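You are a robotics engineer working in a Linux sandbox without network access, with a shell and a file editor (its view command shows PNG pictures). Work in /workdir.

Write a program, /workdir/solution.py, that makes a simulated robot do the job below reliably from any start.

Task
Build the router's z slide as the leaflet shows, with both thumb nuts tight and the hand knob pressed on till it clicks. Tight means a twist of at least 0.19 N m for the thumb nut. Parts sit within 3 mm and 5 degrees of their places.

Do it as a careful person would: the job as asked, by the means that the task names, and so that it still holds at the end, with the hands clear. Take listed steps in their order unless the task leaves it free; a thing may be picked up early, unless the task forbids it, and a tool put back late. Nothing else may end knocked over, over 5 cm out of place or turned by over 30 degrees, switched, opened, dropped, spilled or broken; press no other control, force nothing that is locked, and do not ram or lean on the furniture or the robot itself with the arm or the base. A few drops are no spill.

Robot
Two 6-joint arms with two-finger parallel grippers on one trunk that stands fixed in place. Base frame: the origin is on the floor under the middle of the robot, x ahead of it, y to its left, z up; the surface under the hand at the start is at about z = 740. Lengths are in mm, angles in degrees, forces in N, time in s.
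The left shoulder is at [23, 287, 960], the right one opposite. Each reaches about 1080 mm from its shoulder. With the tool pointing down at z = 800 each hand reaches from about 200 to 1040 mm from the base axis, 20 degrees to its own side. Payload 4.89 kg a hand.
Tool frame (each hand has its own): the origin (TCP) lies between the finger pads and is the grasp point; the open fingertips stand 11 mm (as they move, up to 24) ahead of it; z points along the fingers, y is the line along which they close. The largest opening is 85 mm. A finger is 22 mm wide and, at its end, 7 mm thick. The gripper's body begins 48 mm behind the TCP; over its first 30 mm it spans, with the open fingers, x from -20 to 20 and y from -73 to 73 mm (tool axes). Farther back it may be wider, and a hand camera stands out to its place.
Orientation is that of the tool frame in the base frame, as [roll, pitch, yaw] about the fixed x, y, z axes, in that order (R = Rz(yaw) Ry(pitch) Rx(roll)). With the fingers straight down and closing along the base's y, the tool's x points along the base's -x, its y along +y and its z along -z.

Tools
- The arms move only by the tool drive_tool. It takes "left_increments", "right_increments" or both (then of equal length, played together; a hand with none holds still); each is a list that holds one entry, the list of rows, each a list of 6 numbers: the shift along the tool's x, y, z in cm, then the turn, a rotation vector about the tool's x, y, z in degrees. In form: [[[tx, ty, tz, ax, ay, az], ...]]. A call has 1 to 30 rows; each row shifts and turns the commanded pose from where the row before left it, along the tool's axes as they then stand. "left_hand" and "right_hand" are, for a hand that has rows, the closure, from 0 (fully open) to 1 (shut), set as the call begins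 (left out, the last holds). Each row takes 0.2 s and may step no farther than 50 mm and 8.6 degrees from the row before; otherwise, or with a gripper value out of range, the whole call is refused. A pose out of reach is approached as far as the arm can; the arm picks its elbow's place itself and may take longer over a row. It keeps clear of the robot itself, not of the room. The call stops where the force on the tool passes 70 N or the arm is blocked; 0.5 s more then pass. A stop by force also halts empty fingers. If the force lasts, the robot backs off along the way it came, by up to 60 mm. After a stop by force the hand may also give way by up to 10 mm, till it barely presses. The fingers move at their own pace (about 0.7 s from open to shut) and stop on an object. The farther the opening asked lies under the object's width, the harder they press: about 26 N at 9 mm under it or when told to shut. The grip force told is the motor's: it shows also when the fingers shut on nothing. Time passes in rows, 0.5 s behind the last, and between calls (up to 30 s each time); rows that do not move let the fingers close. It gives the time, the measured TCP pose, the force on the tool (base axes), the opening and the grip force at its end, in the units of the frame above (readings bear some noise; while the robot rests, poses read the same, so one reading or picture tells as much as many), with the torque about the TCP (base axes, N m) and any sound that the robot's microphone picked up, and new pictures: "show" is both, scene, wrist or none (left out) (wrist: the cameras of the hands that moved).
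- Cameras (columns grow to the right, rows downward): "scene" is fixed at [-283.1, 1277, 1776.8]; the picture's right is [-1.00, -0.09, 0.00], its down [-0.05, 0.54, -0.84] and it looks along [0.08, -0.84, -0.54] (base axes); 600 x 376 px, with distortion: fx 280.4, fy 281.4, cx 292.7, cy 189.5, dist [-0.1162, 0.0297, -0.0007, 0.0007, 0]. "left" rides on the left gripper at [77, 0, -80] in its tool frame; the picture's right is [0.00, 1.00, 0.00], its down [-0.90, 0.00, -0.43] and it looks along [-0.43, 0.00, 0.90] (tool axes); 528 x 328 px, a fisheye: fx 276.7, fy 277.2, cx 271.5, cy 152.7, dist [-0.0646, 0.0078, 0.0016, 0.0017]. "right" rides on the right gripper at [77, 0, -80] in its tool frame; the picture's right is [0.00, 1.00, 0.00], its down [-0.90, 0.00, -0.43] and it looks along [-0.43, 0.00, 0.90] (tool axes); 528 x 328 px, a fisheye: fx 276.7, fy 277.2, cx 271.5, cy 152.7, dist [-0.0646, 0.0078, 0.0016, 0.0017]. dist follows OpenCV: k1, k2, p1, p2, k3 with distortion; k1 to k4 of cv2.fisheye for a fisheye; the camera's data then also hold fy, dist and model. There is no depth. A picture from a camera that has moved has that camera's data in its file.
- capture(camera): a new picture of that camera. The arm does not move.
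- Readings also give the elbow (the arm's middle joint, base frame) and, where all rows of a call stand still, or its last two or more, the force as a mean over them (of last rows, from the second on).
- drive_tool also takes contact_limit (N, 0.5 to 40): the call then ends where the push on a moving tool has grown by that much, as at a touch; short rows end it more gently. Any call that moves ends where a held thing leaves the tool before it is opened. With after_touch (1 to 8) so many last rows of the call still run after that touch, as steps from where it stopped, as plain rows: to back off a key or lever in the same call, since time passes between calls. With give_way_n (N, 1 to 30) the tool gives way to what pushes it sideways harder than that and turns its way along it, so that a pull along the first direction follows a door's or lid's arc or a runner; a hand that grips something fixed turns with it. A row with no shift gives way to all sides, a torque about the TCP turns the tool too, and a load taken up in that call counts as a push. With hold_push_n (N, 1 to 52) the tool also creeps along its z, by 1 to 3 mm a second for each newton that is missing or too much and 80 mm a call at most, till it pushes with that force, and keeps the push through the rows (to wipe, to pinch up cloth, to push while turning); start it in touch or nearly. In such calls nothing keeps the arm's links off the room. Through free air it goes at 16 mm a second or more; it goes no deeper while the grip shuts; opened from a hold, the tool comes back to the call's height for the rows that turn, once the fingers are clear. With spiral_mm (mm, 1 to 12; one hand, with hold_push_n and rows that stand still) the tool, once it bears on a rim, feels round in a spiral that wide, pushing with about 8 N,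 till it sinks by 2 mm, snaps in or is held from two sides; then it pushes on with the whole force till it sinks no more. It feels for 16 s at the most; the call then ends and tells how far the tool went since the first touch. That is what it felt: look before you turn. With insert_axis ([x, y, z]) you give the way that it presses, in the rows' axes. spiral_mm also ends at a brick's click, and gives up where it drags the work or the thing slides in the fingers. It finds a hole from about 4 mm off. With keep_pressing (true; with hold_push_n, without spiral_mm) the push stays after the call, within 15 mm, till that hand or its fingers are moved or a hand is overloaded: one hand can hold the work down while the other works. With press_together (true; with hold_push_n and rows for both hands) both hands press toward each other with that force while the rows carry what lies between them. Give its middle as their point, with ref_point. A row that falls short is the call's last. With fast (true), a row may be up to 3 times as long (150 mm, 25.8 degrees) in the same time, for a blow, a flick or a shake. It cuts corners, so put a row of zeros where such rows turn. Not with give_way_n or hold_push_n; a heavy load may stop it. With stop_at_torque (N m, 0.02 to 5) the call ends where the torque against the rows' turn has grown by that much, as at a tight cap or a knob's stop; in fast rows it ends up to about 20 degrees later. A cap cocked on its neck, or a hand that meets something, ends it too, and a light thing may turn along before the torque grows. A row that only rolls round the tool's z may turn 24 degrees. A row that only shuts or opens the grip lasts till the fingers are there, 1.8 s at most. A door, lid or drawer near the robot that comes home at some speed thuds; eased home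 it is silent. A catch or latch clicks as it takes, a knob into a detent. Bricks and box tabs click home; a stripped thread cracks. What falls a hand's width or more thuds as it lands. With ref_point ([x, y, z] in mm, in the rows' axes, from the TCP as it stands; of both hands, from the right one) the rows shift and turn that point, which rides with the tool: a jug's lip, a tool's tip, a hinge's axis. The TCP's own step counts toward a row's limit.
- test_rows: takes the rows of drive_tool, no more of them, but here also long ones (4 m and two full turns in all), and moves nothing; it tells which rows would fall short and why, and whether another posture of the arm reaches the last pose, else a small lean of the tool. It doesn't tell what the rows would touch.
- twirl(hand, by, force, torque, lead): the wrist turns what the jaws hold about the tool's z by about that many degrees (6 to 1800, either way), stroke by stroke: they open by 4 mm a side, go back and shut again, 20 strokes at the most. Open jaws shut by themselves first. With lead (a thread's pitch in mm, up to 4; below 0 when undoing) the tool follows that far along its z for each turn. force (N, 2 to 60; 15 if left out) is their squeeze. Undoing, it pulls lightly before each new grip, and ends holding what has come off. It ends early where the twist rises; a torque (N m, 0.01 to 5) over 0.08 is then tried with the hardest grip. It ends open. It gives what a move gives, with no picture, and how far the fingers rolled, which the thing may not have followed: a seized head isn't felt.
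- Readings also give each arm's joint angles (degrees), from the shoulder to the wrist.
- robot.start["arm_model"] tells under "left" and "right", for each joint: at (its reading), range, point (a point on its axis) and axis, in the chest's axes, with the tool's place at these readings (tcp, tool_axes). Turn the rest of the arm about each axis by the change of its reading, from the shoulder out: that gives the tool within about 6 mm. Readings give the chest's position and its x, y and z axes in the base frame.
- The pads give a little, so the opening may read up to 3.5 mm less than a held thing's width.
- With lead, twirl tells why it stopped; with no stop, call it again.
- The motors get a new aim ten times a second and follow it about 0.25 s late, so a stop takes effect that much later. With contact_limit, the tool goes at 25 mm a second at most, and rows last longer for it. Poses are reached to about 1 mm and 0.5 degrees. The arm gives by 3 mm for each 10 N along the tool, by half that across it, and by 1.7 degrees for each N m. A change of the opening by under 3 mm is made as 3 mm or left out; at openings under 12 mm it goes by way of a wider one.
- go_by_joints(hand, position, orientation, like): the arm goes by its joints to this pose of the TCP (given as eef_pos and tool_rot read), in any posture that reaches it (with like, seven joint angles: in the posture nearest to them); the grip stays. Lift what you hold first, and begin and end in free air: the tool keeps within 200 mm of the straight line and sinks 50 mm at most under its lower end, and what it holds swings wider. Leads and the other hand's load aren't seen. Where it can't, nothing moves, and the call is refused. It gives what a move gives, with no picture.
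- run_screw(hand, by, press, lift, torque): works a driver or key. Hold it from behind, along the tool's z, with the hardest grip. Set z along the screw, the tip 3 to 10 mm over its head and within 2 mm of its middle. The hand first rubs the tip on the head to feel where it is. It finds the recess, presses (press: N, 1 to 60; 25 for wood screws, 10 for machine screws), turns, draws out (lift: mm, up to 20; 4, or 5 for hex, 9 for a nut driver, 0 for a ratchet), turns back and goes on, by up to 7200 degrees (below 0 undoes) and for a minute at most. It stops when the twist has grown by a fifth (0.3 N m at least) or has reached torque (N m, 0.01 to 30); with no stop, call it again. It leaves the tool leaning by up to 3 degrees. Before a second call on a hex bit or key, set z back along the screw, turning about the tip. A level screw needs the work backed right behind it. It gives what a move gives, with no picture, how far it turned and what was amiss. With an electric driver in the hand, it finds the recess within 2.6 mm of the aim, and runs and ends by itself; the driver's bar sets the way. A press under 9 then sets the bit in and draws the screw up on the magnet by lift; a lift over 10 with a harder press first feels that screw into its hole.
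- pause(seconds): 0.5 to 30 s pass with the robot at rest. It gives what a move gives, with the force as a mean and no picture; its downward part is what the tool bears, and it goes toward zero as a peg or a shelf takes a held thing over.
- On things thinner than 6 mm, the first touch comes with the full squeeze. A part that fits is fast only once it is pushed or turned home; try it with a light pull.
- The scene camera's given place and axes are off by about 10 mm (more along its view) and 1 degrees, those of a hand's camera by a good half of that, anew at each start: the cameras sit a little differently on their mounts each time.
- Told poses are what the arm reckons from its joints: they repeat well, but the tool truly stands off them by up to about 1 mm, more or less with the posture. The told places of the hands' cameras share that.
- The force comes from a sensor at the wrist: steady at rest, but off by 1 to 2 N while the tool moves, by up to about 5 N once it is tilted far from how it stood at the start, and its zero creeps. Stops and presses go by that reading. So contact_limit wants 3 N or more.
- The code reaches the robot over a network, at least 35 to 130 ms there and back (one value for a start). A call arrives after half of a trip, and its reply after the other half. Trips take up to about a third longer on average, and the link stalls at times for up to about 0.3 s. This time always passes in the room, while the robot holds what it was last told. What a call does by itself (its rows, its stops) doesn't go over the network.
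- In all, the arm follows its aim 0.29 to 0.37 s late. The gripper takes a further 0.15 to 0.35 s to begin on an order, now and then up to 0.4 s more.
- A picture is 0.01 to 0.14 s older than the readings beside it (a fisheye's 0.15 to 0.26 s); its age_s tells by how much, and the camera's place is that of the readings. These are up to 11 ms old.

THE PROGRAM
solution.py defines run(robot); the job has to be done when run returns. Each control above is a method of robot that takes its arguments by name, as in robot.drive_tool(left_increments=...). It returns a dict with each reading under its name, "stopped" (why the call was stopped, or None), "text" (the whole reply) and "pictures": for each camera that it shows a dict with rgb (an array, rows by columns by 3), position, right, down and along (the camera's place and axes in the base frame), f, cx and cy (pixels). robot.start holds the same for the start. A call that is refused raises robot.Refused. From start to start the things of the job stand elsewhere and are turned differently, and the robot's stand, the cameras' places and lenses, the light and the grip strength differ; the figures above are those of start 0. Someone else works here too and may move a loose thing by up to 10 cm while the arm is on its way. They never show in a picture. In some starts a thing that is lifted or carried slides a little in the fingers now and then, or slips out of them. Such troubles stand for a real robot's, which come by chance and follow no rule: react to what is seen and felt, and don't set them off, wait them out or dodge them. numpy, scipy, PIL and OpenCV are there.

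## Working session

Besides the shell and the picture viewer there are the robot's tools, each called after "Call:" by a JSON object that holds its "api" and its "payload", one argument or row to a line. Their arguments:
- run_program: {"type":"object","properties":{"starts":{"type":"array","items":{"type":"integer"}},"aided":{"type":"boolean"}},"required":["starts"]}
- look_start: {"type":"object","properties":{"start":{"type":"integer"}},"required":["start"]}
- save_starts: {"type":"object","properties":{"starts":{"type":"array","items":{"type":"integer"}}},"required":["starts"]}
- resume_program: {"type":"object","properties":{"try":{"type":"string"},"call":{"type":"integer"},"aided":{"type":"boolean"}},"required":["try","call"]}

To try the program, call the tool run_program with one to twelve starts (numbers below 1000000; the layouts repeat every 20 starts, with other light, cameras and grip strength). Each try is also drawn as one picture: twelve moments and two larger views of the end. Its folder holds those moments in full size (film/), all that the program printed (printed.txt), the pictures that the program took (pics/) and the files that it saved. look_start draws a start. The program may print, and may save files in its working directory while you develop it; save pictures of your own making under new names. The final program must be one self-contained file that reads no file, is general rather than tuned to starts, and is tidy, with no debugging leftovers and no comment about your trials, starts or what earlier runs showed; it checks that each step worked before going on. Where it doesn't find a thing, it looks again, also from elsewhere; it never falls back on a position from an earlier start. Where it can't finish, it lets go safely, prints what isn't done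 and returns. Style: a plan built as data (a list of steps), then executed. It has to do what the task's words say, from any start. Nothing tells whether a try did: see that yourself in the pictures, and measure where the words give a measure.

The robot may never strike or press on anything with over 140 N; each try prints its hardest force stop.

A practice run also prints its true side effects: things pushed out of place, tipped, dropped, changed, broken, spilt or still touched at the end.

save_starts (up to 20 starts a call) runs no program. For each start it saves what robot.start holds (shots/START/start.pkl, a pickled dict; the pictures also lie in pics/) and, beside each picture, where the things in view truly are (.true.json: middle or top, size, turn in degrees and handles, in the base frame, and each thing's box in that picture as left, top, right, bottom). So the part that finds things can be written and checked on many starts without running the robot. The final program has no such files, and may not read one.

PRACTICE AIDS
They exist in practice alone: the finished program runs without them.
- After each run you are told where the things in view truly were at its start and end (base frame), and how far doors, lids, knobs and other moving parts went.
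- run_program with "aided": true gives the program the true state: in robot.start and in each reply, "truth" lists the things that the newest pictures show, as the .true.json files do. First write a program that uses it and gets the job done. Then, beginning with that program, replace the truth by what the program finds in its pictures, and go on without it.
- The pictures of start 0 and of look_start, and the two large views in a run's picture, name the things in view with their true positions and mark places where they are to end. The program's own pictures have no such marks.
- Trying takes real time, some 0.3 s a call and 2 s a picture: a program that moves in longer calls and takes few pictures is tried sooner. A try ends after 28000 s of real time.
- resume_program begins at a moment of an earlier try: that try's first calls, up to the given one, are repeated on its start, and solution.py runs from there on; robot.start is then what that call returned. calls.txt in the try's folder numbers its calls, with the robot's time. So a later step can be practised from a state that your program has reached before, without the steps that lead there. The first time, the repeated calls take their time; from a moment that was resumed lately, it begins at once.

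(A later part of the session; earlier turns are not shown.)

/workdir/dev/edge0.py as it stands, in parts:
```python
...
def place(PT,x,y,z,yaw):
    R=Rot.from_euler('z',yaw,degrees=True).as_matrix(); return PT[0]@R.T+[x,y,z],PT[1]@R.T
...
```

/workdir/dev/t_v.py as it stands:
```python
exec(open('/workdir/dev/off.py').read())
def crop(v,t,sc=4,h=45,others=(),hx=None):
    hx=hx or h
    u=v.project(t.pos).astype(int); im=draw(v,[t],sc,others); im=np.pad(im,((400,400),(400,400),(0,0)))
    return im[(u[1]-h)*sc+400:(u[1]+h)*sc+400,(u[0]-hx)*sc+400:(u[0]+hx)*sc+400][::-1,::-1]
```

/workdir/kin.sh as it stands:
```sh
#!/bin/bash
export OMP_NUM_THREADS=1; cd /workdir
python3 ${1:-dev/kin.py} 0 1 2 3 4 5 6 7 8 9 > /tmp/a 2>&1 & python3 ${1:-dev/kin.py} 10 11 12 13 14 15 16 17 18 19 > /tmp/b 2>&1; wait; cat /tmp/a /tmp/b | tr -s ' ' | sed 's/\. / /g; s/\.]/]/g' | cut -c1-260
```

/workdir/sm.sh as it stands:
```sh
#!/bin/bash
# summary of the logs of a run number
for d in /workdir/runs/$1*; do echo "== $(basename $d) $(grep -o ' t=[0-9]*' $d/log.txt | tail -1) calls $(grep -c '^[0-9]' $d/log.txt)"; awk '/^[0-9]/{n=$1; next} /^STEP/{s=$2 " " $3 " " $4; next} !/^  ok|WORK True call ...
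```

Call:
{"api": "run_program", "payload": {
  "starts": [0,1,2,3,8,10],
  "aided": true
}}

```text
start 0: the program ran to its end; ended at 2168 s after 960 calls; force stops 0; side effects: none; picture: runs/020_start0/film.png
truly, at the start (base frame, mm): ball bearing middle [783.0, -206.0, 755.0], turned -83.0 degrees; guide rod middle [845.0, 270.0, 809.0], turned -90.0 degrees; rubber buffer middle [881.0, 42.0, 745.0], turned -39.0 degrees; flanged bush middle [991.0, -247.0, 757.0], turned -39.0 degrees; ball bearing middle [827.0, -178.0, 752.0], turned -86.0 degrees; guide rod middle [845.0, 160.0, 809.0], turned -90.0 degrees; rubber buffer middle [792.0, -262.0, 753.0], turned 91.0 degrees; flanged bush middle [691.0, -72.0, 757.0], turned 165.0 degrees; carriage middle [716.0, 241.0, 754.0], turned 9.0 degrees; lead screw middle [845.0, 215.0, 816.0], turned -90.0 degrees; top bridge middle [653.0, 48.0, 747.0], turned 11.0 degrees; spacer middle [685.0, -126.0, 745.0], turned -65.0 degrees; thumb nut middle [660.0, -209.0, 748.0], turned -152.0 degrees; thumb nut middle [627.0, -21.0, 748.0], turned 125.0 degrees; hand knob middle [870.0, -14.0, 750.0], turned -6.0 degrees
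truly, at the end (base frame, mm): ball bearing middle [783.0, -206.0, 755.0], turned -83.0 degrees; guide rod middle [795.0, 34.0, 817.0], turned -44.0 degrees; flanged bush middle [991.0, -247.0, 757.0], turned -39.0 degrees; guide rod middle [796.0, -35.0, 817.0], turned -159.0 degrees; rubber buffer middle [795.0, 34.0, 779.0], turned 161.0 degrees; flanged bush middle [796.0, -35.0, 804.0], turned 75.0 degrees; carriage middle [795.0, -1.0, 798.0], turned 90.0 degrees; lead screw middle [845.0, 215.0, 816.0], turned -90.0 degrees; top bridge middle [653.0, 48.0, 747.0], turned 11.0 degrees; spacer middle [685.0, -126.0, 745.0], turned -65.0 degrees; thumb nut middle [660.0, -209.0, 748.0], turned -152.0 degrees; thumb nut middle [627.0, -21.0, 748.0], turned 125.0 degrees; hand knob middle [870.0, -14.0, 750.0], turned -6.0 degrees; slide leaflet middle [1085.0, 118.0, 873.0], turned -80.0 degrees; flat box right lid wing middle [668.0, 664.0, 741.0], turned to 0.0 degrees (shut 90.0, open 0.0)
truly, parts that move: flat box right lid wing turns from 90 (shut) to 0 (open) degrees: 0 at the start, 0 to 0 on the way, 0 at the end; flat box lid flap turns from 90 (shut) to 0 (open) degrees: 0 at the start, 0 to 0 on the way, 0 at the end; flat box left lid wing turns from 90 (shut) to 0 (open) degrees: 0 at the start, 0 to 0 on the way, 0 at the end
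~~~~~~~~~~~~~~~~~~~~~~~~~~~~~~~~~~~~~~~~~~~~~~~~~~~~~~~~~~~~~~~~~~~
ValueError: operands could not be broadcast together with shapes (321,451) (4,1)

start 1: the program ran to its end; ended at 1305 s after 508 calls; force stops 0; side effects: none; picture: runs/020_start1/film.png
truly, at the start (base frame, mm): ball bearing middle [589.0, -178.0, 752.0], turned -77.0 degrees; guide rod middle [645.0, 270.0, 809.0], turned -90.0 degrees; rubber buffer middle [442.0, -275.0, 745.0], turned -133.0 degrees; flanged bush middle [673.0, -57.0, 757.0], turned 175.0 degrees; ball bearing middle [640.0, -160.0, 760.0], turned -90.0 degrees; guide rod middle [645.0, 160.0, 809.0], turned -90.0 degrees; rubber buffer middle [498.0, -13.0, 745.0], turned -92.0 degrees; flanged bush middle [407.0, -333.0, 757.0], turned -105.0 degrees; carriage middle [549.0, 251.0, 754.0], turned 166.0 degrees; lead screw middle [645.0, 215.0, 816.0], turned -90.0 degrees; top bridge middle [474.0, 140.0, 747.0], turned -160.0 degrees; spacer middle [387.0, -17.0, 745.0], turned -16.0 degrees; thumb nut middle [565.0, -109.0, 748.0], turned -131.0 degrees; thumb nut middle [535.0, -267.0, 748.0], turned 133.0 degrees; hand knob middle [349.0, 43.0, 750.0], turned 117.0 degrees; slide leaflet middle [859.0, -8.0, 873.0], turned -80.0 degrees
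truly, at the end (base frame, mm): ball bearing middle [595.0, 0.0, 878.0], turned -79.0 degrees; guide rod middle [595.0, 34.0, 817.0], turned -157.0 degrees; flanged bush middle [595.0, -34.0, 803.0], turned -126.0 degrees; guide rod middle [595.0, -34.0, 817.0], turned -165.0 degrees; flanged bush middle [595.0, 34.0, 803.0], turned 180.0 degrees; carriage middle [595.0, -1.0, 798.0], turned 90.0 degrees; lead screw middle [595.0, 0.0, 837.0], turned -90.0 degrees; top bridge middle [595.0, 0.0, 873.0], turned -90.0 degrees; spacer middle [387.0, -17.0, 745.0], turned -16.0 degrees; thumb nut middle [595.0, -62.0, 887.0], turned -77.0 degrees; thumb nut middle [535.0, -267.0, 748.0], turned 133.0 degrees; hand knob middle [349.0, 43.0, 750.0], turned 117.0 degrees; slide leaflet middle [859.0, -8.0, 873.0], turned -80.0 degrees; flat box lid flap middle [570.0, 570.0, 741.0], turned to 0.0 degrees (shut 90.0, open 0.0); flat box lid middle [570.0, 667.0, 741.0], turned to 0.0 degrees (shut 90.0, open 0.0); flat box left lid wing middle [672.0, 664.0, 741.0], turned to 0.0 degrees (shut 90.0, open 0.0)
truly, parts that move: flat box lid flap turns from 90 (shut) to 0 (open) degrees: 0 at the start, 0 to 0 on the way, 0 at the end; flat box lid turns from 90 (shut) to 0 (open) degrees: 0 at the start, 0 to 0 on the way, 0 at the end; flat box left lid wing turns from 90 (shut) to 0 (open) degrees: 0 at the start, 0 to 0 on the way, 0 at the end; flat box right lid wing turns from 90 (shut) to 0 (open) degrees: 0 at the start, 0 to 0 on the way, 0 at the end; flat box back wall turns from 90 (shut) to 0 (open) degrees: -0 at the start, -0 to -0 on the way, -0 at the end; flat box right back ear turns from 90 (shut) to 0 (open) degrees: 0 at the start, 0 to 0 on the way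, 0 at the end
~~~~~~~~~~~~~~~~~~~~~~~~~~~~~~~~~~~~~~~~~~~~~~~~~~~~~~~~~~~~~~~~~~~
ValueError: operands could not be broadcast together with shapes (321,451) (4,1)

start 2: the program ran to its end; ended at 1889 s after 706 calls; force stops 0; side effects: none; picture: runs/020_start2/film.png
truly, at the start (base frame, mm): ball bearing middle [692.0, -210.0, 754.0], turned -80.0 degrees; guide rod middle [745.0, 270.0, 809.0], turned -90.0 degrees; rubber buffer middle [900.0, -281.0, 745.0], turned 44.0 degrees; flanged bush middle [785.0, -322.0, 757.0], turned -3.0 degrees; ball bearing middle [720.0, -155.0, 752.0], turned -91.0 degrees; guide rod middle [745.0, 160.0, 809.0], turned -90.0 degrees; rubber buffer middle [755.0, -73.0, 745.0], turned -89.0 degrees; flanged bush middle [781.0, -19.0, 757.0], turned -153.0 degrees; carriage middle [520.0, -30.0, 754.0], turned 169.0 degrees; lead screw middle [745.0, 215.0, 816.0], turned -90.0 degrees; top bridge middle [824.0, 124.0, 747.0], turned 89.0 degrees; spacer middle [614.0, -86.0, 745.0], turned -109.0 degrees; thumb nut middle [655.0, 112.0, 748.0], turned -126.0 degrees; thumb nut middle [820.0, -159.0, 748.0], turned 164.0 degrees; hand knob middle [528.0, -316.0, 750.0], turned 72.0 degrees
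truly, at the end (base frame, mm): ball bearing middle [695.0, -1.0, 878.0], turned -81.0 degrees; guide rod middle [695.0, 34.0, 817.0], turned -104.0 degrees; flanged bush middle [695.0, 34.0, 803.0], turned -83.0 degrees; guide rod middle [695.0, -34.0, 817.0], turned -158.0 degrees; flanged bush middle [695.0, -34.0, 803.0], turned -177.0 degrees; carriage middle [695.0, 0.0, 798.0], turned 90.0 degrees; lead screw middle [695.0, 0.0, 837.0], turned -91.0 degrees; top bridge middle [695.0, -1.0, 873.0], turned 90.0 degrees; spacer middle [695.0, 0.0, 887.0], turned -109.0 degrees; thumb nut middle [695.0, -62.0, 887.0], turned -160.0 degrees; thumb nut middle [695.0, 62.0, 887.0], turned 131.0 degrees; hand knob middle [695.0, 0.0, 902.0], turned 72.0 degrees; flat box lid flap middle [670.0, 570.0, 741.0], turned to 0.0 degrees (shut 90.0, open 0.0); flat box lid middle [670.0, 667.0, 741.0], turned to 0.0 degrees (shut 90.0, open 0.0)
truly, parts that move: flat box right lid wing turns from 90 (shut) to 0 (open) degrees: 0 at the start, 0 to 0 on the way, 0 at the end; flat box lid flap turns from 90 (shut) to 0 (open) degrees: 0 at the start, 0 to 0 on the way, 0 at the end; flat box lid turns from 90 (shut) to 0 (open) degrees: 0 at the start, 0 to 0 on the way, 0 at the end; flat box right back ear turns from 90 (shut) to 0 (open) degrees: 0 at the start, 0 to 0 on the way, 0 at the end

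start 3: the program ran to its end; ended at 3882 s after 810 calls; force stops 0; side effects: none; picture: runs/020_start3/film.png
truly, at the start (base frame, mm): ball bearing middle [785.0, -126.0, 755.0], turned -83.0 degrees; guide rod middle [845.0, 320.0, 809.0], turned -90.0 degrees; rubber buffer middle [597.0, 136.0, 745.0], turned -100.0 degrees; flanged bush middle [687.0, 1.0, 757.0], turned 56.0 degrees; ball bearing middle [838.0, -125.0, 756.0], turned -84.0 degrees; guide rod middle [845.0, 210.0, 809.0], turned -90.0 degrees; rubber buffer middle [653.0, 100.0, 745.0], turned -6.0 degrees; flanged bush middle [880.0, -19.0, 757.0], turned -150.0 degrees; carriage middle [708.0, 195.0, 754.0], turned -80.0 degrees; lead screw middle [845.0, 265.0, 816.0], turned -90.0 degrees; top bridge middle [610.0, 306.0, 747.0], turned -109.0 degrees; spacer middle [646.0, 48.0, 745.0], turned -137.0 degrees; thumb nut middle [794.0, -280.0, 748.0], turned -52.0 degrees; thumb nut middle [664.0, -211.0, 748.0], turned -119.0 degrees; hand knob middle [640.0, -142.0, 750.0], turned -5.0 degrees
truly, at the end (base frame, mm): guide rod middle [795.0, 84.0, 817.0], turned -158.0 degrees; flanged bush middle [795.0, 84.0, 803.0], turned -35.0 degrees; ball bearing middle [795.0, 50.0, 878.0], turned -91.0 degrees; guide rod middle [795.0, 16.0, 817.0], turned -157.0 degrees; flanged bush middle [795.0, 16.0, 803.0], turned -173.0 degrees; carriage middle [795.0, 49.0, 798.0], turned -90.0 degrees; lead screw middle [795.0, 50.0, 837.0], turned -91.0 degrees; top bridge middle [795.0, 50.0, 873.0], turned -90.0 degrees; spacer middle [795.0, 50.0, 887.0], turned -136.0 degrees; thumb nut middle [795.0, 112.0, 887.0], turned -46.0 degrees; thumb nut middle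 [795.0, -12.0, 887.0], turned -147.0 degrees; hand knob middle [795.0, 50.0, 902.0], turned -5.0 degrees
truly, parts that move: flat box right lid wing turns from 90 (shut) to 0 (open) degrees: 0 at the start, 0 to 0 on the way, 0 at the end; flat box lid flap turns from 90 (shut) to 0 (open) degrees: 0 at the start, 0 to 0 on the way, 0 at the end; flat box lid turns from 90 (shut) to 0 (open) degrees: 0 at the start, 0 to 0 on the way, 0 at the end; flat box left lid wing turns from 90 (shut) to 0 (open) degrees: 0 at the start, 0 to 0 on the way, 0 at the end

start 8: the program ran to its end; ended at 206 s after 86 calls; force stops 0; side effects: none; picture: runs/020_start8/film.png
truly, at the start (base frame, mm): ball bearing middle [741.0, -196.0, 752.0], turned -86.0 degrees; guide rod middle [795.0, 270.0, 809.0], turned -90.0 degrees; rubber buffer middle [562.0, -242.0, 745.0], turned 68.0 degrees; flanged bush middle [605.0, -241.0, 757.0], turned 103.0 degrees; ball bearing middle [790.0, -160.0, 760.0], turned -90.0 degrees; guide rod middle [795.0, 160.0, 809.0], turned -90.0 degrees; rubber buffer middle [623.0, -175.0, 745.0], turned 159.0 degrees; flanged bush middle [891.0, -143.0, 757.0], turned -93.0 degrees; carriage middle [622.0, 89.0, 754.0], turned 0.0 degrees; lead screw middle [795.0, 215.0, 816.0], turned -90.0 degrees; top bridge middle [658.0, 222.0, 747.0], turned 156.0 degrees; spacer middle [632.0, -136.0, 745.0], turned 34.0 degrees; thumb nut middle [816.0, 12.0, 748.0], turned 158.0 degrees; thumb nut middle [545.0, 22.0, 748.0], turned 87.0 degrees; hand knob middle [653.0, -43.0, 750.0], turned -7.0 degrees
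truly, at the end (base frame, mm): ball bearing middle [741.0, -196.0, 752.0], turned -86.0 degrees; guide rod middle [795.0, 270.0, 809.0], turned -90.0 degrees; flanged bush middle [605.0, -241.0, 757.0], turned 103.0 degrees; ball bearing middle [745.0, 0.0, 773.0], turned -124.0 degrees; guide rod middle [795.0, 160.0, 809.0], turned -90.0 degrees; rubber buffer middle [623.0, -175.0, 745.0], turned 159.0 degrees; flanged bush middle [891.0, -143.0, 757.0], turned -93.0 degrees; carriage middle [622.0, 89.0, 754.0], turned 0.0 degrees; lead screw middle [795.0, 215.0, 816.0], turned -90.0 degrees; top bridge middle [658.0, 222.0, 747.0], turned 156.0 degrees; spacer middle [632.0, -136.0, 745.0], turned 34.0 degrees; thumb nut middle [545.0, -89.0, 748.0], turned 159.0 degrees; thumb nut middle [545.0, 22.0, 748.0], turned 87.0 degrees; hand knob middle [653.0, -43.0, 750.0], turned -7.0 degrees; slide leaflet middle [1032.0, 104.0, 873.0], turned -97.0 degrees
truly, parts that move: flat box right lid wing turns from 90 (shut) to 0 (open) degrees: 0 at the start, 0 to 0 on the way, 0 at the end; flat box lid flap turns from 90 (shut) to 0 (open) degrees: 0 at the start, 0 to 0 on the way, 0 at the end
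~~~~~~~~~~~~~~~~~~~~~~~~~~~~~~~~~~~~~~~~~~~~~~~~~~~~~~~~~~~~~~~~~~~
ValueError: operands could not be broadcast together with shapes (321,451) (4,1)

start 10: the program ran to its end; ended at 2488 s after 1158 calls; force stops 0; side effects: none; picture: runs/020_start10/film.png
truly, at the start (base frame, mm): ball bearing middle [856.0, -105.0, 752.0], turned -101.0 degrees; guide rod middle [895.0, 370.0, 809.0], turned -90.0 degrees; rubber buffer middle [713.0, -226.0, 745.0], turned -61.0 degrees; flanged bush middle [756.0, -167.0, 757.0], turned 114.0 degrees; guide rod middle [895.0, 260.0, 809.0], turned -90.0 degrees; rubber buffer middle [950.0, -169.0, 745.0], turned -91.0 degrees; flanged bush middle [754.0, -37.0, 757.0], turned -132.0 degrees; carriage middle [737.0, 158.0, 754.0], turned 81.0 degrees; lead screw middle [895.0, 315.0, 816.0], turned -90.0 degrees; top bridge middle [702.0, 338.0, 747.0], turned -57.0 degrees; spacer middle [669.0, -121.0, 745.0], turned -155.0 degrees; thumb nut middle [930.0, 3.0, 748.0], turned -5.0 degrees; thumb nut middle [644.0, 57.0, 748.0], turned -131.0 degrees; hand knob middle [825.0, -242.0, 750.0], turned -98.0 degrees
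truly, at the end (base frame, mm): ball bearing middle [845.0, 100.0, 773.0], turned -125.0 degrees; guide rod middle [1002.0, 101.0, 745.0], turned 163.0 degrees; rubber buffer middle [713.0, -226.0, 745.0], turned -61.0 degrees; flanged bush middle [756.0, -167.0, 757.0], turned 114.0 degrees; ball bearing middle [890.0, -60.0, 760.0], turned -90.0 degrees; guide rod middle [845.0, 66.0, 817.0], turned -165.0 degrees; rubber buffer middle [950.0, -169.0, 745.0], turned -91.0 degrees; flanged bush middle [754.0, -37.0, 757.0], turned -132.0 degrees; carriage middle [737.0, 158.0, 754.0], turned 81.0 degrees; lead screw middle [895.0, 315.0, 816.0], turned -90.0 degrees; top bridge middle [643.0, -40.0, 747.0], turned 0.0 degrees; spacer middle [669.0, -121.0, 745.0], turned -155.0 degrees; thumb nut middle [644.0, 230.0, 748.0], turned -27.0 degrees; thumb nut middle [644.0, 57.0, 748.0], turned -131.0 degrees; hand knob middle [825.0, -242.0, 750.0], turned -98.0 degrees
truly, parts that move: flat box lid flap turns from 90 (shut) to 0 (open) degrees: 0 at the start, 0 to 0 on the way, 0 at the end; flat box right lid wing turns from 90 (shut) to 0 (open) degrees: 0 at the start, 0 to 0 on the way, 0 at the end; flat box left lid wing turns from 90 (shut) to 0 (open) degrees: 0 at the start, 0 to 0 on the way, 0 at the end; flat box lid turns from 90 (shut) to 0 (open) degrees: 0 at the start, 0 to 0 on the way, 0 at the end
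```

```bash
cd /workdir && sed -i 's/!\/^  ok\//!\/^  ok|WORK True calls [23] \//' sm.sh && ./sm.sh 020 140 24
```

```text
== 020_start0  t=2167 calls 960
62 [lower bearing ] On the way to look: a pose was out of reach
103 [first guide rod] HELD [-0.5 -0.4 17.2] m 0.56 rod [794.3 -36.4 831.8] T1/0 err [ -0.7 -1.4 -16.2]
132 [second guide rod] second guide rod: stopped in row 24 (left hand): the held thing left the tool
141 SEAT 0.13 dz 15.2 None
167 NO MOVE
175 EXAM 0.04 rod [724.7 -27.8 742.3] T92/98 err [ 1.7 -21.8 -10.7]
184 MOVE right pick [691.7 -73.1 790.7 0. 0. ] gap 34 place [594.7 160. 790.6 0. -0. ] final False cost 3.9
191 second guide rod: stopped in row 7 (right hand): the held thing left the tool
200 SEAT 0.25 dz 18.1 None
229 EXAM 0.31 rod [723.7 -6.2 745.8] T90/98 err [ 0.7 -0.2 -7.2]
240 EXAM 0.00 rod [632.4 29.2 743.4] T87/98 err [-90.6 35.2 -9.6]
249 EXAM 0.00 rod [844.5 159.1 809.6] T2/0 err [ 49.5 193.1 -7.4]
274 EXAM 0.38 rod [727.2 -7.5 745. ] T90/98 err [ 4.2 -1.5 -8. ]
274 NO MOVE
284 NO MOVE
293 MOVE right pick [678.4 -42.3 790.6 0. 0. ] gap 34 place [594.7 160. 790.6 0. 0. ] final False cost 4.0
313 EXAM 0.39 rod [724.2 -5.7 746. ] T90/98 err [ 1.2 0.3 -7. ]
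320 second guide rod: the fingers met something on the way down to the rod
328 SEAT 0.16 dz 17.2 None
355 EXAM 0.41 rod [721.9 -7.6 743.1] T91/98 err [-1.1 -1.6 -9.9]
355 NO MOVE
364 EXAM 0.29 rod [724.6 -2.7 745.7] T93/98 err [ 1.6 3.3 -7.3]
372 EXAM 0.17 rod [726. -22.5 745.5] T91/98 err [ 3. -16.5 -7.5]
390 MISSING 1
== 020_start1  t=1305 calls 508
43 MOVE right pick [ 564.5 -117.9 770.4 90. 24. ] gap 38 place [ 423.4 -130. 770.4 0. 24. ] final False cost 14.7
52 MOVE right pick [ 564.6 -111.7 769.2 -90. -8. ] gap 38 place [ 436.2 -130. 769.2 0. -8. ] final False cost 12.6
385 [top bridge ] On the way to look: a pose was out of reach
389 HELD [-1.3 1. 3.8] m 0.71 bridge [592.1 1.1 922.5] T0/0 err [-1.9 0.1 -0.5]
465 [first thumb nut] first thumb nut: a pose was out of reach
467 On the way to look: a pose was out of reach
468 On the way to look: a pose was out of reach
469 On the way to look: a pose was out of reach
470 On the way to look: a pose was out of reach
471 On the way to look: a pose was out of reach
472 On the way to look: a pose was out of reach
473 On the way to look: a pose was out of reach
474 On the way to look: a pose was out of reach
475 On the way to look: a pose was out of reach
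476 On the way to look: a pose was out of reach
477 On the way to look: a pose was out of reach
478 On the way to look: a pose was out of reach
479 On the way to look: a pose was out of reach
480 On the way to look: a pose was out of reach
481 On the way to look: a pose was out of reach
482 On the way to look: a pose was out of reach
483 On the way to look: a pose was out of reach
484 On the way to look: a pose was out of reach
484 SEAT 0.72 dz 20.5 None
== 020_start10  t=2488 calls 1158
45 MOVE right pick [924.1 0.4 770.1 15. 16. ] gap 38 place [677.8 100. 770. 0. 16. ] final False cost 11.0
51 MOVE right pick [924.6 -0.2 770. 22.5 16. ] gap 38 place [637.8 230. 770. 0. 16. ] final False cost 10.2
77 [lower bearing ] lower bearing: the jaws do not hold the bearing
89 SEAT 0.68 dz -12.9 None
209 [second guide rod] HELD [-1. -0.6 17.3] m 0.54 rod [844. 131. 831.7] T0/0 err [ 0. -1. -16.3]
221 second guide rod: the rod is not seen in its place
230 EXAM 0.42 rod [844.5 132.5 823.8] T0/0 err [-0.5 -1.5 6.8]
243 HELD [-0.1 0.1 8.7] m 0.55 rod [844.1 132.1 839.6] T3/0 err [-0.9 -1.9 -2.4]
248 WORK True calls 4 left -3.7
258 second guide rod: the rod is not seen in its place
267 EXAM 0.30 rod [844.3 132. 824.7] T1/0 err [-0.7 -2. 7.7]
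275 EXAM 0.10 rod [ 817.4 -234.6 799.1] T1/0 err [ -27.6 -300.6 -17.9]
282 EXAM 0.07 rod [ 715.4 -233. 800.9] T1/0 err [-129.6 -299. -16.1]
294 EXAM 0.01 rod [1158.4 309.7 801.5] T4/0 err [313.4 175.7 -15.5]
303 EXAM 0.01 rod [1159.8 308.9 801.5] T4/0 err [314.8 174.9 -15.5]
321 MISSING 1
330 EXAM 0.06 rod [ 838.3 -249.5 799.8] T3/0 err [ -6.7 -315.5 -17.2]
336 EXAM 0.17 rod [ 813. -247.9 800.9] T1/0 err [ -32. -313.9 -16.1]
345 EXAM 0.08 rod [678.2 370.8 801.4] T2/0 err [-166.8 236.8 -15.6]
365 MISSING 2
372 EXAM 0.04 rod [ 713.5 -226.4 801.4] T1/0 err [-131.5 -292.4 -15.6]
383 EXAM 0.28 rod [892.6 313.8 808.7] T2/0 err [ 47.6 179.8 -8.3]
392 EXAM 0.02 rod [696.3 378.4 745.3] T90/0 err [-148.7 244.4 -71.7]
402 EXAM 0.00 rod [667.5 366.1 744.8] T91/0 err [-177.5 232.1 -72.2]
== 020_start2  t=1889 calls 706
127 [second guide rod] second guide rod: stopped in row 24 (left hand): the held thing left the tool
136 SEAT 0.20 dz 14.5 None
154 MISSING 1
164 NO MOVE
171 EXAM 0.03 rod [743.1 159.8 809. ] T2/0 err [ 48.1 193.8 -8. ]
180 EXAM 0.02 rod [538.1 94.7 744.8] T89/90 err [13.1 7.7 -0.2]
198 MISSING 1
321 [carriage ] carriage: stopped in row 12 (right hand): the held thing left the tool
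330 SEAT 0.59 dz -44.0 None
505 [top bridge ] On the way to look: a pose was out of reach
706 [hand knob ] The z slide is built.
== 020_start3  t=3882 calls 810
103 [first guide rod] HELD [-2.3 -0.5 2. ] m 0.52 rod [794.7 11.7 846.9] T0/0 err [ 0.7 -2.3 -1.1]
170 [first buffer ] HELD [-2.7 -0.1 -1.6] m 0.42 buffer [794.8 11.6 898.1] T4/1 err [-0.2 -1.4 0.1]
200 [second buffer ] HELD [-2.7 -0.1 -1.3] m 0.46 buffer [794.8 79.4 897.9] T4/2 err [-0.2 -1.6 -0.1]
320 [lead screw ] EXAM 0.39 screw [844.7 263.1 814.8] T0/0 err [-0.3 -1.9 -1.2]
333 HELD [-0.2 -0.4 3.3] m 0.29 screw [794.5 48.4 890.4] T0/0 err [ 0.5 0.4 -4.6]
366 [top bridge ] On the way to look: a pose was out of reach
463 [second thumb nut] MOVE right pick [ 793.7 -280.4 767.9 75. 0. ] gap 38 place [604.3 160. 767.9 0. -0. ] final False cost 4.7
495 second thumb nut: stopped in row 5 (left hand): the held thing left the tool
503 SEAT 0.72 dz -145.5 None
554 second thumb nut: the nut does not get tight
567 second thumb nut: the nut does not get tight
582 second thumb nut: the nut does not get tight
597 second thumb nut: the nut does not get tight
612 second thumb nut: the nut does not get tight
620 SEAT 0.43 dz -8.4 None
647 MOVE left pick [ 619.6 105.5 762.4 -130.7 -60. ] gap 38 place [594.9 160. 766.3 0. 30. ] final False cost 10.8
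676 second thumb nut: stopped in row 5 (left hand): the held thing left the tool
684 SEAT 0.66 dz -145.5 None
810 [hand knob ] The z slide is built.
== 020_start8  t=206 calls 86
43 MOVE left pick [ 817.3 12.6 769.2 -165. 8. ] gap 38 place [540.1 30. 769.2 0. 8. ] final False cost 10.3
51 MOVE left pick [813.9 12.4 767.9 0. 0. ] gap 38 place [543.4 -90. 767.9 0. 0. ] final False cost 4.1
85 [lower bearing ] lower bearing: stopped in row 24 (right hand): the held thing left the tool
86 SEAT 0.72 dz -13.8 None
86 On the way to look: no way was found for the hand
86 On the way to look: no way was found for the hand
86 On the way to look: no way was found for the hand
86 On the way to look: no way was found for the hand
86 On the way to look: no way was found for the hand
86 On the way to look: no way was found for the hand
86 On the way to look: no way was found for the hand
86 On the way to look: no way was found for the hand
86 On the way to look: no way was found for the hand
86 On the way to look: no way was found for the hand
86 On the way to look: no way was found for the hand
86 On the way to look: no way was found for the hand
86 On the way to look: no way was found for the hand
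86 On the way to look: no way was found for the hand
86 On the way to look: no way was found for the hand
86 On the way to look: no way was found for the hand
86 On the way to look: no way was found for the hand
86 On the way to look: no way was found for the hand
86 On the way to look: no way was found for the hand
86 On the way to look: no way was found for the hand
```

```bash
cd /workdir
L(){ r=$1; shift; for n in "$@"; do grep "^$n " runs/020_start$r/log.txt; done | sed 's/insert_axis=[^]]*]//; s/; the commanded pose.*//; s/approached as far as the arm can//' | cut -c1-${W:-215}; }
declare -f L > dev/L.sh
echo S1; W=330 L 1 385 464 465 467; echo S8; L 8 82 83 84 85 86; echo S10; L 10 74 75 76 77; echo S3; L 3 491 492 493 494 495
```

```text
S1
385 r drive hand=0.0 d=[53.6,518.2,-18.5] n=24 -> t=887.9 p=[480.7,32.2,1020.6] r=[-179.8,38.3,160.2] f=[0.9,0.7,0.7] w=85.2 g=0.1 right hand out of reach,: row 23 (row 23: the arm would meet the other arm; short by 7.0 mm and 0.0 degrees)
464 r drive d=[-0.2,0.1,-20.0] n=3 -> t=1254.5 p=[595.2,-61.3,929.8] r=[179.6,0.7,-64.0] f=[0.2,0.9,-0.2] w=38.9 g=0.1 [nut [595,-62,887] -77/0] 
465 r drive d=[0.0,0.0,0.0] n=29 -> t=1257.5 p=[594.1,-58.7,929.5] r=[179.8,0.5,17.5] f=[0.5,0.7,0.3] w=38.9 g=0.0 [nut [595,-62,887] -77/0] right hand out of reach,: row 11 (row 11: joint 6 at its end (1 is at the shoulder); short by 2.0 mm and 5.0 degrees)
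467 r drive hand=0.0 d=[-12.6,-21.7,-1.4] n=29 -> t=1260.4 p=[593.4,-58.0,938.5] r=[179.8,0.5,17.4] f=[0.6,1.2,0.2] w=85.2 g=0.0 [nut [595,-62,887] -77/0] right hand out of reach,: row 1 (row 1: joint 6 at its end (1 is at the shoulder); short by 2.0 mm and 5.0 degrees)
S8
82 r drive contact_limit=7 d=[0.0,-0.0,27.3] n=8 -> t=196.3 p=[788.6,-159.9,780.7] r=[-180.0,0.1,90.0] f=[0.5,0.5,1.5] w=34.0 g=0.1 [bearing [790,-160,760] -90/0] 
83 r drive hand=1.0 d=[0.0,0.0,0.0] n=1 -> t=197.7 p=[788.6,-159.8,780.7] r=[-180.0,0.1,90.0] f=[0.3,0.3,1.4] w=21.8 g=37.4 [bearing [790,-160,760] -90/1] 
84 r drive d=[0.0,0.0,-19.9] n=3 -> t=199.1 p=[788.7,-159.8,800.4] r=[-180.0,0.1,90.0] f=[-0.6,0.7,0.2] w=21.8 g=38.1 [bearing [790,-160,779] -90/1] 
85 r drive d=[115.4,-80.2,-25.3] n=24 -> t=204.7 p=[742.8,1.1,825.3] r=[-179.9,0.4,52.8] f=[-1.1,0.7,0.3] w=0.0 g=28.2 [bearing [745,0,773] -124/0] stopped in row 24 (right hand): the held thing left the tool
86 r drive hand=0.66 d=[0.0,0.0,0.0] n=1 -> t=206.3 p=[742.8,1.1,825.4] r=[-179.9,0.4,52.8] f=[-0.8,0.3,0.3] w=28.9 g=0.0 [bearing [745,0,773] -124/0] 
S10
74 r PIC confirm new take
75 r drive d=[3.3,-0.1,7.4] n=2 -> t=172.6 p=[880.9,-60.5,811.5] r=[179.9,24.0,180.0] f=[-0.7,0.0,1.4] w=34.6 g=0.1 [bearing [890,-60,760] -90/0] 
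76 r drive contact_limit=7 d=[11.1,-0.1,24.9] n=8 -> t=175.0 p=[880.7,-60.8,784.9] r=[179.8,24.0,180.0] f=[-1.1,0.3,1.5] w=34.6 g=0.1 [bearing [890,-60,760] -90/0] 
77 r drive hand=1.0 d=[0.0,0.0,0.0] n=1 -> t=176.3 p=[880.2,-60.3,788.7] r=[179.8,24.0,180.0] f=[-3.8,0.6,7.7] w=0.0 g=16.9 [bearing [891,-60,760] -90/2] 
S3
491 l drive d=[0.1,-0.2,8.0] n=2 -> t=1309.4 p=[604.4,158.1,800.0] r=[-179.9,0.1,180.0] f=[-0.1,-0.1,0.9] w=37.6 g=0.0 [nut [605,160,748] -128/0] 
492 l drive contact_limit=7 d=[-0.0,-0.0,32.4] n=10 -> t=1312.2 p=[604.4,157.8,767.7] r=[-179.9,0.1,180.0] f=[0.0,-0.1,1.2] w=37.6 g=0.1 [nut [605,160,748] -128/0] 
493 l drive hand=1.0 d=[0.0,0.0,0.0] n=1 -> t=1313.7 p=[604.4,157.8,767.9] r=[-179.9,0.1,180.0] f=[0.0,-0.2,1.3] w=25.6 g=42.1 [nut [605,158,748] -129/0] 
494 l drive d=[0.0,0.0,-14.8] n=2 -> t=1314.8 p=[603.9,158.5,782.5] r=[-179.9,0.1,180.0] f=[0.4,-0.3,0.1] w=25.6 g=42.1 [nut [604,158,762] -129/0] 
495 l drive d=[-189.8,-47.9,-152.0] n=20 -> t=1316.2 p=[651.7,146.3,783.0] r=[-180.0,0.0,180.0] f=[0.0,-0.3,0.4] w=0.0 g=33.8 [nut [663,150,748] -56/180] stopped in row 5 (left hand): the held thing left the tool
```

```bash
cd /workdir && wc -l src/*.py dev/*.py && cat src/a_data.py && cat build.sh
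```

```text
   189 src/a_data.py
   292 src/b_arm.py
   388 src/c_1view.py
   284 src/c_2find.py
   442 src/d_job.py
    40 dev/ba.py
    35 dev/col.py
     6 dev/ds.py
    17 dev/e1.py
    41 dev/e2.py
    39 dev/e3.py
    34 dev/e4.py
    55 dev/e5.py
    52 dev/edge0.py
    17 dev/g1.py
    24 dev/g2.py
    13 dev/g3.py
    31 dev/g4.py
   106 dev/kin.py
    22 dev/kin2.py
     4 dev/leafv.py
    55 dev/lib0.py
    55 dev/lib1.py
    92 dev/logger.py
    69 dev/off.py
    15 dev/pk.py
    14 dev/s_hand.py
    10 dev/s_off.py
    79 dev/stub.py
     8 dev/t1.py
    20 dev/t_cal.py
    19 dev/t_close.py
    17 dev/t_fix.py
    14 dev/t_fx2.py
    14 dev/t_hand.py
    19 dev/t_held.py
     9 dev/t_map.py
    13 dev/t_parts.py
     5 dev/t_v.py
    31 dev/vis0.py
  2689 total
"""Builds the router's z slide as its leaflet shows.

Lengths are in mm and angles in degrees. A pose of a hand is the array
(x, y, z, yaw, pitch): the line along which the jaws close is always level, and
the pitch is a turn about that line.
"""
from collections import Counter, namedtuple
from dataclasses import dataclass
from itertools import islice, product

import cv2
import numpy as np
from scipy import ndimage
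from scipy.spatial.transform import Rotation

# ---------------------------------------------------------------- the plan

TABLE = 740.0

# part: what is fitted.       y: its place along the base.
# seat: height of its middle over the table when it is set on.
# mouth: height of the hole, rod or stud that it meets first.
# slack: how far over its seat it may be let go.      then: what follows.
Step = namedtuple("Step", "name part y seat mouth slack then")
PLAN = [
    Step("lower bearing", "bearing", 0, 32.5, 34, 4.5, "tamp"),
    Step("first guide rod", "rod", -34, 77, 34, 6, "tamp"),
    Step("second guide rod", "rod", 34, 77, 34, 6, "tamp"),
    Step("first buffer", "buffer", -34, 39, 138, 70, "let slide"),
    Step("second buffer", "buffer", 34, 39, 138, 70, "let slide"),
    Step("carriage", "carriage", 0, 58, 138, 8, "let slide"),
    Step("first bush", "bush", -34, 62.5, 138, 15, "tamp"),
    Step("second bush", "bush", 34, 62.5, 138, 15, "tamp"),
    Step("lead screw", "screw", 0, 97, 72, 3, "tamp"),
    Step("top bridge", "bridge", 0, 133, 165, 3, "tamp"),
    Step("upper bearing", "bearing", 0, 138.5, 165, 4.5, "tamp"),
    Step("first thumb nut", "nut", -62, 153, 152, 3, "tighten"),
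    Step("second thumb nut", "nut", 62, 153, 152, 3, "tighten"),
    Step("spacer", "spacer", 0, 147, 165, 6, "tamp"),
    Step("hand knob", "knob", 0, 163, 165, 4, "click"),
]

# ---------------------------------------------------------------- the things

# An upright prism in a thing's own frame: a rectangle with rounded corners.
Solid = namedtuple("Solid", "x y half_x half_y radius low high")


def disc(diameter, low, high, x=0, y=0):
    return Solid(x, y, 0, 0, diameter / 2, low, high)


def block(size_x, size_y, low, high, x=0, y=0):
    return Solid(x, y, size_x / 2, size_y / 2, 0, low, high)


# A part's frame lies in its middle, a fixture's on the table under its middle.
# "hand" is the space that one hand leaves to the other.
SHAPES = {
    "bearing": [disc(22, -3.5, 3.5)],
    "rod": [disc(10, -58.5, 58.5), disc(6.5, -61, 61)],
    "buffer": [disc(20, -5, 5)],
    "carriage": [block(96, 36, -14, 14)],
    "bush": [disc(15.5, -17.5, 9.5), disc(22, 9.5, 17.5)],
    "screw": [disc(8, -68, 68), disc(10.2, -37, -25), disc(22, -25, -21.5)],
    "bridge": [block(148, 40, -7, 7)],
    "nut": [disc(15, -7.5, -2.5), disc(26, -2.5, 7.5)],
    "spacer": [disc(16, -5, 5)],
    "knob": [disc(19, -10, -4), disc(38, -4, 10)],
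    "base": [block(96, 190, 0, 12), block(40, 148, 12, 34)]
    + [disc(12, 34, 126, y=y) for y in (-62, 62)]
    + [disc(6, 126, 152, y=y) for y in (-62, 62)],
    "rack": [block(48, 170, 0, 34)],
    "board": [block(120, 176, 0, 8)]
    + [disc(diameter, 8, high, x, y) for x in (-35, 35)
       for diameter, high, y in ((15, 16, 55), (8, 20, 55), (9, 14, 0), (8, 26, -55))],
    "finger": [block(22, 7, -37, 0, y=3.5), block(16, 13, -45, -6, y=6.5)],
    "hand": [block(60, 160, -400, -15), disc(125, -400, -81), block(60, 60, -400, -80, x=80)],
    "leaflet": [block(193 - 0.7 * z, 420, z, z + 12, x=96 + 0.2 * z) for z in range(0, 265, 12)],
}

# width: across the jaws.      depth: of the fingertips under its top as it stands.
# station: how far from its top it is taken as it lies.
# squeeze: the opening asked.  shaft: what stands out of it once it is fitted.
Grip = namedtuple("Grip", "width depth station squeeze shaft")
GRIPS = {
    "bearing": Grip(22, 5.2, 3, 0, 8),
    "rod": Grip(10, 30, 35, 0, 0),
    "buffer": Grip(20, 7.5, 4, 16.5, 10),
    "carriage": Grip(36, 12, 14, 0, 0),
    "bush": Grip(22, 8, 4, 0, 10),
    "screw": Grip(8, 34, 40, 0, 0),
    "bridge": Grip(40, 11, 7, 0, 8),
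    "nut": Grip(26, 10.5, 5, 0, 6),
    "spacer": Grip(16, 7, 4, 0, 8),
    "knob": Grip(38, 13, 7, 0, 0),
}
NUT_RUN = 6.0

TOOL_DOWN = np.diag([-1.0, 1.0, -1.0])
CAMERA_AT = np.array([77.0, 0.0, -80.0])


class Mishap(Exception):
    """Something did not go as planned; the step is tried again."""


def about_z(angle):
    c, s = np.cos(np.radians(angle)), np.sin(np.radians(angle))
    return np.array([[c, -s, 0], [s, c, 0], [0, 0, 1]])


def tool_axes(yaw, pitch):
    c, s = np.cos(np.radians(pitch)), np.sin(np.radians(pitch))
    return about_z(yaw) @ np.array([[c, 0, -s], [0, 1, 0], [s, 0, c]]) @ TOOL_DOWN


def heading(vector):
    return np.degrees(np.arctan2(vector[1], vector[0]))


def raised(pose, by):
    return pose + [0, 0, by, 0, 0]


def outline(solid, count=24):
    """Points round the lower and the upper edge of a solid."""
    if solid.radius:
        angles = np.arange(count) * 2 * np.pi / count
        ring = solid.radius * np.c_[np.cos(angles), np.sin(angles)]
    else:
        side = np.linspace(-1, 1, 8, endpoint=False)
        ones = np.ones(8)
        square = np.c_[np.r_[side, ones, -side, -ones], np.r_[-ones, side, ones, -side]]
        ring = square * [solid.half_x, solid.half_y]
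    ring = ring + [solid.x, solid.y]
    return np.vstack([np.c_[ring, np.full(len(ring), z)] for z in (solid.low, solid.high)])


OUTLINES = {kind: [outline(solid) for solid in solids] for kind, solids in SHAPES.items()}


@dataclass(eq=False)
class Thing:
    kind: str
    pos: np.ndarray
    rot: np.ndarray
    fitted: bool = False

    def at(self, local):
        return self.pos + np.asarray(local, float) @ self.rot.T

    @property
    def hulls(self):
        return [self.at(points) for points in OUTLINES[self.kind]]

    @property
    def points(self):
        return np.vstack(self.hulls)

    @property
    def half_height(self):
        return max(solid.high for solid in SHAPES[self.kind])

    @property
    def is_round(self):
        return SHAPES[self.kind][0].radius > 0

    @property
    def is_long(self):
        return np.ptp(self.points, axis=0).max() > 60

    @property
    def tilt(self):
        return np.degrees(np.arccos(np.clip(self.rot[2, 2], -1, 1)))

    def seen_from(self, pos, rot):
        """The same thing, told in the frame at pos with the axes rot."""
        return Thing(self.kind, (self.pos - pos) @ rot, rot.T @ self.rot)

    def carried_by(self, pos, rot):
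        """The reverse of seen_from."""
        return Thing(self.kind, pos + rot @ self.pos, rot @ self.rot)


def seated(step, base, above=0.0):
    """The step's part in its place on the base."""
    return Thing(step.part, base.at([0, step.y, step.seat + above]), base.rot @ about_z(90))

#!/bin/bash
# build.sh log [scaffold]|final
cd /workdir
case $1 in
 log) cat src/a_data.py src/b_arm.py src/c_*.py src/d_job.py dev/logger.py $2 > solution.py;;
 final) cat src/a_data.py src/b_arm.py src/c_*.py src/d_job.py > solution.py;;
esac
python3 -c "import solution" && wc -l solution.py
```

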